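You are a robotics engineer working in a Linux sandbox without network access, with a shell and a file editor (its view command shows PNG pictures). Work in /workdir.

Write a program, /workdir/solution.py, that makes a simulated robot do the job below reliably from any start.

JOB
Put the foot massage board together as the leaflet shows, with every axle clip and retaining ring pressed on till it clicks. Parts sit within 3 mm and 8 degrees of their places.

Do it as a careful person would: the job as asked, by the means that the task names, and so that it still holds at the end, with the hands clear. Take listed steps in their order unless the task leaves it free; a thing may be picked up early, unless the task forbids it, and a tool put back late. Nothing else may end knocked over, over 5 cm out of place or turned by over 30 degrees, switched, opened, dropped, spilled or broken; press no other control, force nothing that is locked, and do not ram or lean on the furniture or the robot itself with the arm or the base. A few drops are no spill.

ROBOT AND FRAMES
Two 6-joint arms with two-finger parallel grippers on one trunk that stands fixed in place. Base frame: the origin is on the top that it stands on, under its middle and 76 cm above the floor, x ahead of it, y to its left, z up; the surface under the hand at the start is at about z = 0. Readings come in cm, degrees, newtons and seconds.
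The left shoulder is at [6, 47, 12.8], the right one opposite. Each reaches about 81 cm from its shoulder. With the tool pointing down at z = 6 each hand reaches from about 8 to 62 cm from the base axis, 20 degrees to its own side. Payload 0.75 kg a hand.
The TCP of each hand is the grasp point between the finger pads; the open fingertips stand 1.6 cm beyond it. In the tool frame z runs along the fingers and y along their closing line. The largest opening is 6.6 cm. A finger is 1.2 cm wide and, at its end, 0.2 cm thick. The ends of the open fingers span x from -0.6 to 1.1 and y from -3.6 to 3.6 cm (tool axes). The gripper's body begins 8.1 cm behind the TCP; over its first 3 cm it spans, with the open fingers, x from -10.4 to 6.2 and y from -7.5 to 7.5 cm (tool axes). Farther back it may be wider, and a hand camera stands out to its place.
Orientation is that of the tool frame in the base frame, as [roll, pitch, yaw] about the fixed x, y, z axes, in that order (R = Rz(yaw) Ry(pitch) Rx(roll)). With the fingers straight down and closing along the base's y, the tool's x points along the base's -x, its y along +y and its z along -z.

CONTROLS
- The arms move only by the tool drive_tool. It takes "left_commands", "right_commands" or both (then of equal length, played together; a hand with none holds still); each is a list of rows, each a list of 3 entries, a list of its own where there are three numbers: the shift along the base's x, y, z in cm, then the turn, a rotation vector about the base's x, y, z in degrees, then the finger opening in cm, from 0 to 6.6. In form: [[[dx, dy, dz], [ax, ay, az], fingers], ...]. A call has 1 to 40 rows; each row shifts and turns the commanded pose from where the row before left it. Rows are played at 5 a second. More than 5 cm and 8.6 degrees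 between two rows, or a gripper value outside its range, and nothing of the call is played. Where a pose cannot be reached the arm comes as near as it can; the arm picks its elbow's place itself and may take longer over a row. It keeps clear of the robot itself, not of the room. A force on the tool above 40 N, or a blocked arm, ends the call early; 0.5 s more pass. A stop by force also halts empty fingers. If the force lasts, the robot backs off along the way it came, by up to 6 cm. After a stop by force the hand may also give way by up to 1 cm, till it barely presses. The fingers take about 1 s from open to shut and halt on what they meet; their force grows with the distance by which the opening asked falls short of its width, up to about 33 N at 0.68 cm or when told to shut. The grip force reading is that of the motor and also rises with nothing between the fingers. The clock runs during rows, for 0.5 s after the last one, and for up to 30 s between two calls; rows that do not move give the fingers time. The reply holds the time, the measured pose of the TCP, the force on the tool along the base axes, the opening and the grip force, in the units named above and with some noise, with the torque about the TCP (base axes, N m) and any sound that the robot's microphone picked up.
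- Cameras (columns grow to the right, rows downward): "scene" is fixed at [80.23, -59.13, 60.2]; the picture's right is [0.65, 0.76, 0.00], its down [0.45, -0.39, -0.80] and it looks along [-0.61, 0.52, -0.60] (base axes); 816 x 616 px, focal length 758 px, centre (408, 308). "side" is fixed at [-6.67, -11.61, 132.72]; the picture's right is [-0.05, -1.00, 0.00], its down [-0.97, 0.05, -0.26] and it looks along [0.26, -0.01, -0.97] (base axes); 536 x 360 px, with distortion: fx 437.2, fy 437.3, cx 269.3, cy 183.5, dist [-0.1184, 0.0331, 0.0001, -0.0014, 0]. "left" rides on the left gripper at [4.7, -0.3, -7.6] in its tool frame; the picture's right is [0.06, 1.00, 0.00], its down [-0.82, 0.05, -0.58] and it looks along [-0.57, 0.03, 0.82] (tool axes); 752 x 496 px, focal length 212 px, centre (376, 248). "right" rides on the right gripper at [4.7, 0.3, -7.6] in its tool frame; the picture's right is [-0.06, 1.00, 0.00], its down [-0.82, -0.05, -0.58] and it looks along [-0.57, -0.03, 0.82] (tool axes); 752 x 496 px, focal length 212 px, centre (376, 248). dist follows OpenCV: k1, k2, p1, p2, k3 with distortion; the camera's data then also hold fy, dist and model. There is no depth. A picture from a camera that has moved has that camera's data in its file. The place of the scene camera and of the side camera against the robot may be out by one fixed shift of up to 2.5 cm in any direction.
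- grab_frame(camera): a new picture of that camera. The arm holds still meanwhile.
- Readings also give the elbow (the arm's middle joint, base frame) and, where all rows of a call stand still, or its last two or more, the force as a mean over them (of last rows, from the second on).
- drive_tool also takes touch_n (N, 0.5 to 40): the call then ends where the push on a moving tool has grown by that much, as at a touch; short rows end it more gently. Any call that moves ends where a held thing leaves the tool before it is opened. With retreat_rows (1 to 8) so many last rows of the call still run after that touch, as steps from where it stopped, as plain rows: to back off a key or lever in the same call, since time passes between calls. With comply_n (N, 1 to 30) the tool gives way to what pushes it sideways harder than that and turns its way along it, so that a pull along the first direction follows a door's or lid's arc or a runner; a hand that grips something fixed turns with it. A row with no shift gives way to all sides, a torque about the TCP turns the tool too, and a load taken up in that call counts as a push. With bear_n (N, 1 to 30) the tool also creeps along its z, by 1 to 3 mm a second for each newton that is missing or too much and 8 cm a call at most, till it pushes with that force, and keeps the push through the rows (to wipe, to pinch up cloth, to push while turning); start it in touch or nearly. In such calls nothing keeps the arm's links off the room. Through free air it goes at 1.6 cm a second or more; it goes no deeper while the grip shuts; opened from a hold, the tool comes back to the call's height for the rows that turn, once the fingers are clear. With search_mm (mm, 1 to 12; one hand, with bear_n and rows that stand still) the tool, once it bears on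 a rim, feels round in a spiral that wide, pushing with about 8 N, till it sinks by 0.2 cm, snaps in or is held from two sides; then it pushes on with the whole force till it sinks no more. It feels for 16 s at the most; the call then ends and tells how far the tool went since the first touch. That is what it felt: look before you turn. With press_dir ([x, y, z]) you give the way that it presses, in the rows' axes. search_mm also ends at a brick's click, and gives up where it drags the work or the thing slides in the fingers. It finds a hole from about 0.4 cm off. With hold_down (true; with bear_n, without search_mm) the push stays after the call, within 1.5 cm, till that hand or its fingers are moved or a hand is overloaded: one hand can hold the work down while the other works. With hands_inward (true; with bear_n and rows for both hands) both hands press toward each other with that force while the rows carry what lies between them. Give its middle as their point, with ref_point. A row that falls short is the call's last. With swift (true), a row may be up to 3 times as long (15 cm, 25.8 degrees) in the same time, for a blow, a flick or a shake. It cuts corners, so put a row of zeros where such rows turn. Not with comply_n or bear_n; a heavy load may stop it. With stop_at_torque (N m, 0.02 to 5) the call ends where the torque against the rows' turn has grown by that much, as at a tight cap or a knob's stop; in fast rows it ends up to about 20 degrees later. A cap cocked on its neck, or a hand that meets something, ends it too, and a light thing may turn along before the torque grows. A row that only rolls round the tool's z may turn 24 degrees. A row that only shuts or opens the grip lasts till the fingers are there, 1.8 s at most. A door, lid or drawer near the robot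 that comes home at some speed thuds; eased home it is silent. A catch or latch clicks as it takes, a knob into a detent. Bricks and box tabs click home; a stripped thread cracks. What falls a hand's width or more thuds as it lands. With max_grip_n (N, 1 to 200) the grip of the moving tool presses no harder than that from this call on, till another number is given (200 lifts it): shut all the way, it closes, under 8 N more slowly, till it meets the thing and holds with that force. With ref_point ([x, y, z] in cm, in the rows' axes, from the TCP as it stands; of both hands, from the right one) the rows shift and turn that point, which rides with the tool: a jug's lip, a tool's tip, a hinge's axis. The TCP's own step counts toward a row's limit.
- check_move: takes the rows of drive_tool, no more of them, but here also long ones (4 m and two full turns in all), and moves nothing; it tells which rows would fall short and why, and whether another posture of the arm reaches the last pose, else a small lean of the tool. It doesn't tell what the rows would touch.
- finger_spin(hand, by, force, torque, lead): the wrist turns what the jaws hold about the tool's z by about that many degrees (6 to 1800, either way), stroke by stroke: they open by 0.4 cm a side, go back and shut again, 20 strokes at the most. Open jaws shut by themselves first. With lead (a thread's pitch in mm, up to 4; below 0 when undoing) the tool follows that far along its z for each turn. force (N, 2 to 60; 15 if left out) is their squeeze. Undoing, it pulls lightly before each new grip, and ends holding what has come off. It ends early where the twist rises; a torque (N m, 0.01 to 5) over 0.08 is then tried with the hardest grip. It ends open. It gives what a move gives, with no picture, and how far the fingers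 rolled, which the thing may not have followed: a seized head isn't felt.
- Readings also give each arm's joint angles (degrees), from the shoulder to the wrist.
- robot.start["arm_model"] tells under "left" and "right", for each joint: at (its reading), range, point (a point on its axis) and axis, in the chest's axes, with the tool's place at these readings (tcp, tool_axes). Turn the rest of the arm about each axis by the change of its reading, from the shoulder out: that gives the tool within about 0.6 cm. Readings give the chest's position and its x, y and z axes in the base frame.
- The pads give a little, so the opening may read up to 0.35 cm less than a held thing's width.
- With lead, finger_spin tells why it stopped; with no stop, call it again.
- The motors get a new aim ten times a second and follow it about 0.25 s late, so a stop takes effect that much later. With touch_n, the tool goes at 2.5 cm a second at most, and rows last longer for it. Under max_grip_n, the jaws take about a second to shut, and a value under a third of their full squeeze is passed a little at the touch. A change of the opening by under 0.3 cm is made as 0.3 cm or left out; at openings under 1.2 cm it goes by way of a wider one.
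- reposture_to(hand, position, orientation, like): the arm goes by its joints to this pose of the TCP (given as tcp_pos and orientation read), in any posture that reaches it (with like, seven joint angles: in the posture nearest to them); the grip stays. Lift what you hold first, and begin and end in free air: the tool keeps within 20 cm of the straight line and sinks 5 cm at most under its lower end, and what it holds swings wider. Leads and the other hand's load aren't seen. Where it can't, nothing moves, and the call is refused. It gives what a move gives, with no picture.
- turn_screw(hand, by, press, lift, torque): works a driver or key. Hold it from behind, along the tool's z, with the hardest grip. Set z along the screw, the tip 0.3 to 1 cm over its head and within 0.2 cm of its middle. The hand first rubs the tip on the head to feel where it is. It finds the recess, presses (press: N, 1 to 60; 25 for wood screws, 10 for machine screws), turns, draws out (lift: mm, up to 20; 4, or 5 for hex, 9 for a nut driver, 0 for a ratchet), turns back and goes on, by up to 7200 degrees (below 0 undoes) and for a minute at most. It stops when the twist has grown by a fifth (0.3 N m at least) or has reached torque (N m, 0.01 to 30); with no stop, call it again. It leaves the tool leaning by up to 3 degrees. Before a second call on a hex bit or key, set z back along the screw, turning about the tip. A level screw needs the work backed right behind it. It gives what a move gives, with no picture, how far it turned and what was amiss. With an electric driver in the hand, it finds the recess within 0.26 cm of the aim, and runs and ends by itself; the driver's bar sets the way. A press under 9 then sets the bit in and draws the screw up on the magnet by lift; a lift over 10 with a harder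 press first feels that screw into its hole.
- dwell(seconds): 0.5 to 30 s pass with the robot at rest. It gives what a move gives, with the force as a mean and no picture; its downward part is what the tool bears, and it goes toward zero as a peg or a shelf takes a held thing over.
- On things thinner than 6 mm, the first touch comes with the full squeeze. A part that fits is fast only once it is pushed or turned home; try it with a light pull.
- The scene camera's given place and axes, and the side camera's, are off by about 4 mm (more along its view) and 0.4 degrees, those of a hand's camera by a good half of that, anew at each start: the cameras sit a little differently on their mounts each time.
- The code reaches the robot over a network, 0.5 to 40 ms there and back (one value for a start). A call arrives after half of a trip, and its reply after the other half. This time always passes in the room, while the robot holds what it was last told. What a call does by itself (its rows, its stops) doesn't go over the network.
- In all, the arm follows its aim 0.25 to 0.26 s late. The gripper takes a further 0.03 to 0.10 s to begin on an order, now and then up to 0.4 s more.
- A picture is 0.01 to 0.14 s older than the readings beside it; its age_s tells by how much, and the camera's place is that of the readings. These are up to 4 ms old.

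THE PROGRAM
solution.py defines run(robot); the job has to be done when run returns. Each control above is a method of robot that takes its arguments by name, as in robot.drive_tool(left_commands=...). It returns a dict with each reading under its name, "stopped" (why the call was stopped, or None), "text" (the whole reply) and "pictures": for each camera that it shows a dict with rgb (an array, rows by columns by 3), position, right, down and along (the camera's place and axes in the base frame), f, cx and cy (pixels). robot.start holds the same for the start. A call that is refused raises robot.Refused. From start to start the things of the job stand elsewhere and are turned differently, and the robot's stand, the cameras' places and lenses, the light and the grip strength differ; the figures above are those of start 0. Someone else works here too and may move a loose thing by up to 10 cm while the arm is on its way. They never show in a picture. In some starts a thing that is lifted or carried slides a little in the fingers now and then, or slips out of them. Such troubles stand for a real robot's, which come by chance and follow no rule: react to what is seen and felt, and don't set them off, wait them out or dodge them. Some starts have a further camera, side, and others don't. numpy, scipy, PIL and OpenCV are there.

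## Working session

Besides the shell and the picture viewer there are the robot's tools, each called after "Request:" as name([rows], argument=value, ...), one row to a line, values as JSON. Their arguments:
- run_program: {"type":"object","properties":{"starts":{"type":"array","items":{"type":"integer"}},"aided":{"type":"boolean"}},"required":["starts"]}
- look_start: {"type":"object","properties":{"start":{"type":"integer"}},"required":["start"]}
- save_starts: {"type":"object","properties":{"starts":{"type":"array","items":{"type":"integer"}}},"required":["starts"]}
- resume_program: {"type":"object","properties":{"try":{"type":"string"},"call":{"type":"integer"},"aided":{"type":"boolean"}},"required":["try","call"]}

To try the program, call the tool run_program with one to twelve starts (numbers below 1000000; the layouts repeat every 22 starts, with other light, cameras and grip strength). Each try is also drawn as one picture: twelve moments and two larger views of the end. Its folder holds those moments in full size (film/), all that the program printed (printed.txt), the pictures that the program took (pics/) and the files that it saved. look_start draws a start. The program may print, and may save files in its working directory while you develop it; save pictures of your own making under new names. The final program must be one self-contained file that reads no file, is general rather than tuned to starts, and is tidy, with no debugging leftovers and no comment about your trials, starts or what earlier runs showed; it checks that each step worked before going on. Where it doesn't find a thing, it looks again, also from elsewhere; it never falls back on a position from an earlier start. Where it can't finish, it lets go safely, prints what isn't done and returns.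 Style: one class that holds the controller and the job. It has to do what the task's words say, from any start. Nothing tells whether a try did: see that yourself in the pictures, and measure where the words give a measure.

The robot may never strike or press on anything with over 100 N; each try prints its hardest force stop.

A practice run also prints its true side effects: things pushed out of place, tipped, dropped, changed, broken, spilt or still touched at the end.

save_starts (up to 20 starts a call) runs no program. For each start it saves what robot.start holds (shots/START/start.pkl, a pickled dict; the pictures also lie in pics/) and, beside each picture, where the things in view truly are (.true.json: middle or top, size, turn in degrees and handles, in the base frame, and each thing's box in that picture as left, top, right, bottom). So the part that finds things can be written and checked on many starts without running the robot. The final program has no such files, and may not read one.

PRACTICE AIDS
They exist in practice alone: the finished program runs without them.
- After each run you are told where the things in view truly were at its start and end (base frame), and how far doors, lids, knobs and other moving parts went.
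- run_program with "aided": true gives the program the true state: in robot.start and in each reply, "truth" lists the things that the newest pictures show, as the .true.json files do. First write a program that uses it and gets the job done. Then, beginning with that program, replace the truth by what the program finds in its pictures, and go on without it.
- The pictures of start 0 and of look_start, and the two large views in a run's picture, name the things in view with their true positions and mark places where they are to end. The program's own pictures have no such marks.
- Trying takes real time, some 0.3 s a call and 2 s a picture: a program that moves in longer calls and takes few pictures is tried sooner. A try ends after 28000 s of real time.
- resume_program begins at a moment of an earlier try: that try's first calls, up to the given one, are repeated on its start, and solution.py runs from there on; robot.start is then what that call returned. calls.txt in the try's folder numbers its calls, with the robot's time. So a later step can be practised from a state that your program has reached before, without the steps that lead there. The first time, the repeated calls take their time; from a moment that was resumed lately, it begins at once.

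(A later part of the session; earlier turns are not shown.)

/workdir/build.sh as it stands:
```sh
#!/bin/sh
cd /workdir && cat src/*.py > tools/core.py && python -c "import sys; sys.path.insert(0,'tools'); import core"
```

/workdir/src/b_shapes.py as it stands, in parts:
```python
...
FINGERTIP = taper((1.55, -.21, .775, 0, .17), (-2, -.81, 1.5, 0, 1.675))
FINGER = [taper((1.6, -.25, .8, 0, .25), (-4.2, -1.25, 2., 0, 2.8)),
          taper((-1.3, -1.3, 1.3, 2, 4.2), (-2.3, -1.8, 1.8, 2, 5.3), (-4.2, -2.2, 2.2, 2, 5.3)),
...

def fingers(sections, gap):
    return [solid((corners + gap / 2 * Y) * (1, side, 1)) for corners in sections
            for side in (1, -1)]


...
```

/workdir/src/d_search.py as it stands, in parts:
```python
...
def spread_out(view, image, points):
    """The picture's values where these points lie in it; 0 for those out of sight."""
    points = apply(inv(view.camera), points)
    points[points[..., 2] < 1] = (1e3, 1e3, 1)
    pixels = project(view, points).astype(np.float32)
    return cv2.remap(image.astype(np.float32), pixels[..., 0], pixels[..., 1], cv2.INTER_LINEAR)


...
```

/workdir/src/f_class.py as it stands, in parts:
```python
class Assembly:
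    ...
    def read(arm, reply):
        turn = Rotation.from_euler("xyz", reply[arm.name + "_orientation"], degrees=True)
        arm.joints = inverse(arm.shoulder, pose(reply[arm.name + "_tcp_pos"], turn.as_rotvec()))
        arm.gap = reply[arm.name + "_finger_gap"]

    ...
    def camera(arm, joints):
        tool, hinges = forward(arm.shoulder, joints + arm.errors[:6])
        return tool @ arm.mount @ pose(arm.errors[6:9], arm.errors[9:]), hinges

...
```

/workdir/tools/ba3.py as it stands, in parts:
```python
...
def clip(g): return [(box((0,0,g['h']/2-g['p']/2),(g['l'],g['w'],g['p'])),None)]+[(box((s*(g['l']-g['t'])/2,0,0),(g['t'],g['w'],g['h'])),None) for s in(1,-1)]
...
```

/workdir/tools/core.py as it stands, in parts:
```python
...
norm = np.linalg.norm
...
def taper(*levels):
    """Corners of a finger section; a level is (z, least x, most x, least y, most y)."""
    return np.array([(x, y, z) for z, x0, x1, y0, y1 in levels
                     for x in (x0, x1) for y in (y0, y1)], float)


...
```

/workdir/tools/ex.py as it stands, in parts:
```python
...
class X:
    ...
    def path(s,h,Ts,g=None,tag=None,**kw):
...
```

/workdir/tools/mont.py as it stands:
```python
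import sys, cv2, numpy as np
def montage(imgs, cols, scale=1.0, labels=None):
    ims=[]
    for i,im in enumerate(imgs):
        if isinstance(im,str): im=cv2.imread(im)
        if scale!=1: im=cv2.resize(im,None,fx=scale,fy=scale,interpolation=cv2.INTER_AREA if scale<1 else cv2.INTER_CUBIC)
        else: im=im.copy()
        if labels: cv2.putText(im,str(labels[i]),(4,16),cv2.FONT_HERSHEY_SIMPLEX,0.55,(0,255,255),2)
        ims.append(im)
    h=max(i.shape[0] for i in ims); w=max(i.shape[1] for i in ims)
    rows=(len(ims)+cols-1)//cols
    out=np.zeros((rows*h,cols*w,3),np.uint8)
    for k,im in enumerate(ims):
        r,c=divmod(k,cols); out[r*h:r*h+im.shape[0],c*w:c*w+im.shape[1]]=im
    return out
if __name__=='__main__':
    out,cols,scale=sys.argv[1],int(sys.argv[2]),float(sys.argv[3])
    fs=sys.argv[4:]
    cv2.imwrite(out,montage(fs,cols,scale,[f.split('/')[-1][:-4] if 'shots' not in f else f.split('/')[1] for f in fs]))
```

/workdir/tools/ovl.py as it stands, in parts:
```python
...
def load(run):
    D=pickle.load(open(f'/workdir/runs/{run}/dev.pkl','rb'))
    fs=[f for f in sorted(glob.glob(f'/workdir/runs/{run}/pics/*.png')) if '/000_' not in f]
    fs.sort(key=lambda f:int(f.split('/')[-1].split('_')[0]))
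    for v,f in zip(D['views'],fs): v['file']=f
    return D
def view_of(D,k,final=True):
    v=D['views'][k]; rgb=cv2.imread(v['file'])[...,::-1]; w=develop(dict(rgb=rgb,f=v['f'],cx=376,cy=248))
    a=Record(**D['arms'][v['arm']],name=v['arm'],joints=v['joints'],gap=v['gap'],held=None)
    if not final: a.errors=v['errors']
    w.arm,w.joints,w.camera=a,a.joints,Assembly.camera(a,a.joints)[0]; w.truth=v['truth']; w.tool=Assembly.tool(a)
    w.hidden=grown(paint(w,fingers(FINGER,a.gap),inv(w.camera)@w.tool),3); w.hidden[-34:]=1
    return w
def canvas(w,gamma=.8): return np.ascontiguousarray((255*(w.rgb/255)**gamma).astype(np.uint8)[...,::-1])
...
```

Request:
run_program(starts=[3,8], aided=true)

```text
start 3: the program ran to its end; ended at 113 s after 74 calls; force stops 0; side effects: none; picture: runs/009_start3/film.png
truly, at the start (base frame, cm): massage board middle [29.0, 2.7, 2.4], turned -174.0 degrees; ribbed roller middle [37.0, 19.1, 2.8], turned -90.0 degrees; fluted roller middle [37.0, 27.1, 2.8], turned -90.0 degrees; large steel ball middle [26.0, -22.8, 2.7], turned -90.0 degrees; large steel ball middle [26.0, -35.2, 2.7], turned -90.0 degrees; small steel ball middle [26.0, -29.0, 2.3], turned -90.0 degrees; small steel ball middle [33.5, -29.0, 2.3], turned -90.0 degrees; axle clip middle [26.5, 29.6, 1.8], turned 0.0 degrees; axle clip middle [26.5, 25.2, 1.8], turned 0.0 degrees; axle clip middle [26.5, 20.8, 1.8], turned 0.0 degrees; axle clip middle [26.5, 16.4, 1.8], turned 0.0 degrees; large retaining ring middle [33.5, -23.4, 1.8], turned -90.0 degrees; large retaining ring middle [45.0, -38.1, 1.4], turned -91.0 degrees; small retaining ring middle [41.4, -29.7, 1.7], turned -146.0 degrees; small retaining ring middle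 [32.7, -35.0, 1.7], turned -90.0 degrees; table box left latch middle [34.6, -42.4, 11.9], turned to 148.0 degrees (shut 0.0, open 150.0)
truly, at the end (base frame, cm): massage board middle [29.0, 2.7, 2.4], turned -174.0 degrees; ribbed roller middle [37.0, 19.1, 2.8], turned -90.0 degrees; fluted roller middle [37.0, 27.1, 2.8], turned -90.0 degrees; large steel ball middle [26.0, -22.8, 2.7], turned -90.0 degrees; large steel ball middle [26.0, -35.2, 2.7], turned -90.0 degrees; small steel ball middle [26.0, -29.0, 2.3], turned -90.0 degrees; small steel ball middle [33.5, -29.0, 2.3], turned -90.0 degrees; axle clip middle [26.5, 29.6, 1.8], turned 0.0 degrees; axle clip middle [26.5, 25.2, 1.8], turned 0.0 degrees; axle clip middle [26.5, 20.8, 1.8], turned 0.0 degrees; axle clip middle [26.5, 16.4, 1.8], turned 0.0 degrees; large retaining ring middle [33.5, -23.4, 1.8], turned -90.0 degrees; large retaining ring middle [45.0, -38.1, 1.4], turned -91.0 degrees; small retaining ring middle [41.4, -29.7, 1.7], turned -146.0 degrees; small retaining ring middle [32.7, -35.0, 1.7], turned -90.0 degrees; table box left latch middle [34.6, -42.4, 11.9], turned to 148.0 degrees (shut 0.0, open 150.0)
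truly, parts that move: table box left latch turns from 0 (shut) to 150 (open) degrees: 148 at the start, 148 to 148 on the way, 148 at the end
right 22 q [-19.28 137.45] play [0.06 0.77 0.54 0.19 0.38 0.05]
right 30 q [ -3.2  122.24] play [0.19 0.92 0.56 0.11 0.44 0.38]
right 38 q [ 10.73 105.03] play [0.15 1.08 0.64 0.11 0.44 0.2 ]
right 46 q [25.27 83.19] play [0.2  1.22 0.69 0.15 0.54 0.2 ]
right 52 q [37.42 62.18] play [0.15 1.31 0.5  0.28 0.28 0.08]
right 56 q [46.84 40.9 ] play [0.15 1.29 0.43 0.21 0.34 0.25]
left 22 q [-17.97 137.32] play [0.17 0.75 0.59 0.15 0.27 0.23]
left 30 q [ -3.11 122.11] play [ 0.07  0.89  0.56  0.29  0.2  -0.03]
left 38 q [ 10.79 104.96] play [0.13 1.   0.59 0.23 0.34 0.1 ]
left 46 q [24.98 83.22] play [0.23 1.17 0.67 0.14 0.34 0.27]
left 52 q [37.42 62.29] play [0.16 1.25 0.5  0.16 0.18 0.07]
left 56 q [47.5  40.48] play [0.12 1.28 0.29 0.17 0.24 0.2 ]

start 8: the program ran to its end; ended at 101 s after 74 calls; force stops 0; side effects: none; picture: runs/009_start8/film.png
truly, at the start (base frame, cm): massage board middle [30.3, -12.0, 2.4], turned -92.0 degrees; ribbed roller middle [32.0, 9.1, 2.8], turned -90.0 degrees; fluted roller middle [32.0, 17.1, 2.8], turned -90.0 degrees; large steel ball middle [21.1, -32.8, 2.7], turned -81.0 degrees; large steel ball middle [21.0, -45.2, 2.7], turned -90.0 degrees; small steel ball middle [21.0, -39.0, 2.3], turned -90.0 degrees; small steel ball middle [28.5, -39.0, 2.3], turned -90.0 degrees; axle clip middle [21.5, 19.6, 1.8], turned 0.0 degrees; axle clip middle [21.5, 15.2, 1.8], turned 0.0 degrees; axle clip middle [21.5, 10.8, 1.8], turned 0.0 degrees; axle clip middle [20.8, 5.9, 1.6], turned -65.0 degrees; large retaining ring middle [28.5, -33.4, 1.8], turned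 -90.0 degrees; large retaining ring middle [35.9, -42.1, 1.8], turned 178.0 degrees; small retaining ring middle [37.5, -31.2, 1.7], turned -89.0 degrees; small retaining ring middle [27.7, -45.0, 1.7], turned -90.0 degrees; shorts middle [48.9, 55.9, 1.0], its own corners (two of the hem, then the upper outer ends) [[22.7, 65.6, 0.2], [27.7, 42.5, 0.2], [74.2, 48.8, 1.4], [68.7, 68.6, 0.2]], the middle of its top edge [72.2, 57.0, 0.6], 49% lying open
truly, at the end (base frame, cm): massage board middle [30.3, -12.0, 2.4], turned -92.0 degrees; ribbed roller middle [32.0, 9.1, 2.8], turned -90.0 degrees; fluted roller middle [32.0, 17.1, 2.8], turned -90.0 degrees; large steel ball middle [21.1, -32.8, 2.7], turned -81.0 degrees; large steel ball middle [21.0, -45.2, 2.7], turned -90.0 degrees; small steel ball middle [21.0, -39.0, 2.3], turned -90.0 degrees; small steel ball middle [28.5, -39.0, 2.3], turned -90.0 degrees; axle clip middle [21.5, 19.6, 1.8], turned 0.0 degrees; axle clip middle [21.5, 15.2, 1.8], turned 0.0 degrees; axle clip middle [21.5, 10.8, 1.8], turned 0.0 degrees; axle clip middle [20.8, 5.9, 1.6], turned -65.0 degrees; large retaining ring middle [28.5, -33.4, 1.8], turned -90.0 degrees; large retaining ring middle [35.9, -42.1, 1.8], turned 178.0 degrees; small retaining ring middle [37.5, -31.2, 1.7], turned -89.0 degrees; small retaining ring middle [27.7, -45.0, 1.7], turned -90.0 degrees; roller board middle [28.5, 13.0, 0.7], turned -90.0 degrees
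truly, parts that move: table box left latch turns from 0 (shut) to 150 (open) degrees: 148 at the start, 148 to 148 on the way, 148 at the end
right 22 q [-18.73 137.34] play [0.18 0.67 0.45 0.12 0.26 0.29]
right 30 q [ -3.13 122.22] play [0.09 0.88 0.55 0.2  0.42 0.19]
right 38 q [ 10.87 104.65] play [0.19 0.99 0.51 0.09 0.32 0.33]
right 46 q [24.86 83.68] play [0.13 1.18 0.63 0.09 0.47 0.15]
right 52 q [37.5  62.22] play [0.08 1.22 0.51 0.21 0.3  0.31]
right 56 q [46.88 41.2 ] play [0.12 1.24 0.38 0.11 0.18 0.2 ]
   [call 8] right hand out of reach, approached as far as the arm can: row 5 (row 5: the arm is stretched; short by 1.3 cm and 1.0 degrees)
left 22 q [-18.15 137.26] play [0.15 0.8  0.54 0.12 0.25 0.  ]
left 30 q [ -3.02 122.06] play [ 0.09  0.97  0.49  0.24  0.21 -0.08]
left 38 q [ 10.89 104.49] play [0.22 1.05 0.41 0.06 0.05 0.3 ]
   [call 12] left hand out of reach, approached as far as the arm can: row 7 (row 7: the arm would meet the other arm; short by 2.2 cm and 1.0 degrees)
left 46 q [18.3  84.15] play [0.59 1.58 0.57 0.44 0.48 0.19]
   [call 13] left hand out of reach, approached as far as the arm can: row 1 (row 1: the arm would meet the other arm; short by 1.2 cm and 0.0 degrees)
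left 52 q [18.13 84.42] play [ 0.55  1.51  0.46  0.43  0.29 -0.17]
   [call 14] left hand out of reach, approached as far as the arm can: row 1 (row 1: the arm would meet the other arm; short by 1.1 cm and 0.0 degrees)
left 56 q [18.2  84.15] play [ 0.56  1.55  0.54  0.51  0.43 -0.02]
```

View /workdir/view/a.png

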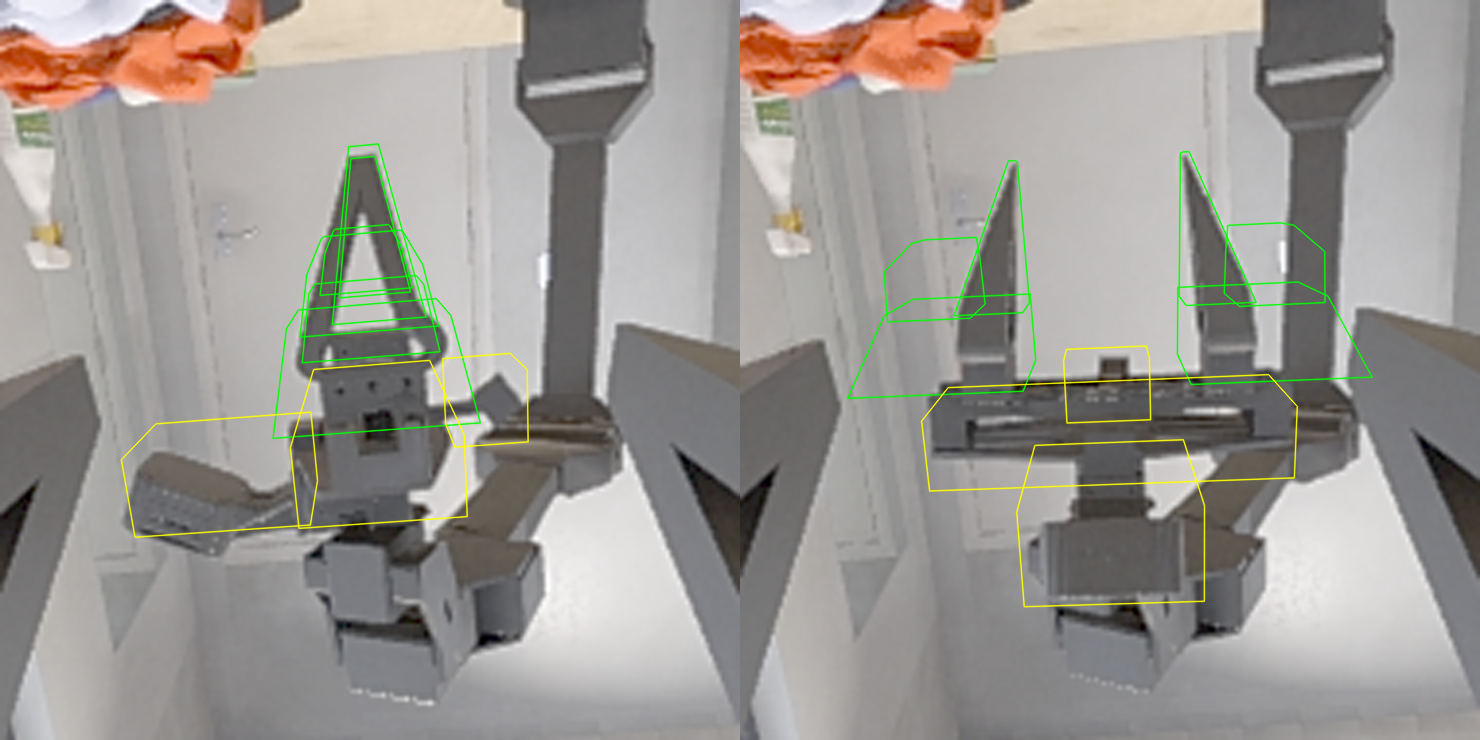

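```bash
cd /workdir && python - <<'E'
import re
s=open('src/b_shapes.py').read()
a=s.index('FINGER = ['); b=s.index('def fingers')
s=s[:a]+'''FINGER = [taper((1.6, -.25, .8, 0, .25), (-4.5, -1.5, 2., 0, 2.7)),
          taper((-4.3, -1.5, 2., 0, 2.7), (-5.1, -2.5, 2.9, 0, 2.7), (-8, -2.5, 2.9, 0, 2.7))]


'''+s[b:]
open('src/b_shapes.py','w').write(s)
E
./build.sh; python - <<'E'
import sys; sys.path.insert(0,'/workdir/tools')
from ovl import *
D=load('008_start3'); 
r,c=np.indices((280,520))*.25; P=np.dstack([65-r,65-c,0*r+.5]); ims=[];ws=[]
for k in range(len(D['views'])-2):
    w=view_of(D,k); vis=spread_out(w,w.hidden==0,P)>.99; ray=P-w.camera[:3,3]; cos=-ray[...,2]/norm(ray,axis=2)
    im=spread_out(w,w.tones['steel'],P); ims.append(im); ws.append(vis*cos**24)
ims=np.array(ims); ws=np.array(ws)[...,None]; m=(ims*ws).sum(0)/(ws.sum(0)+1e-20)
a=np.clip(np.exp(m)*(170,150,110),0,255).astype(np.uint8)[...,::-1]
o=np.clip(128+400*(m[...,0]-m[...,2]),0,255).astype(np.uint8)
w=view_of(D,12+6); im=canvas(w); cs,_=cv2.findContours(w.hidden,cv2.RETR_LIST,cv2.CHAIN_APPROX_NONE); cv2.drawContours(im,cs,-1,(0,255,0),1)
w=view_of(D,8); im2=canvas(w); cs,_=cv2.findContours(w.hidden,cv2.RETR_LIST,cv2.CHAIN_APPROX_NONE); cv2.drawContours(im2,cs,-1,(0,255,0),1)
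cv2.imwrite('/workdir/view/a.png',np.vstack([montage([a,cv2.cvtColor(o,8)],2,752/520)[:,:1504],montage([im,im2],2)]))
E
```

```text
(no output)
```

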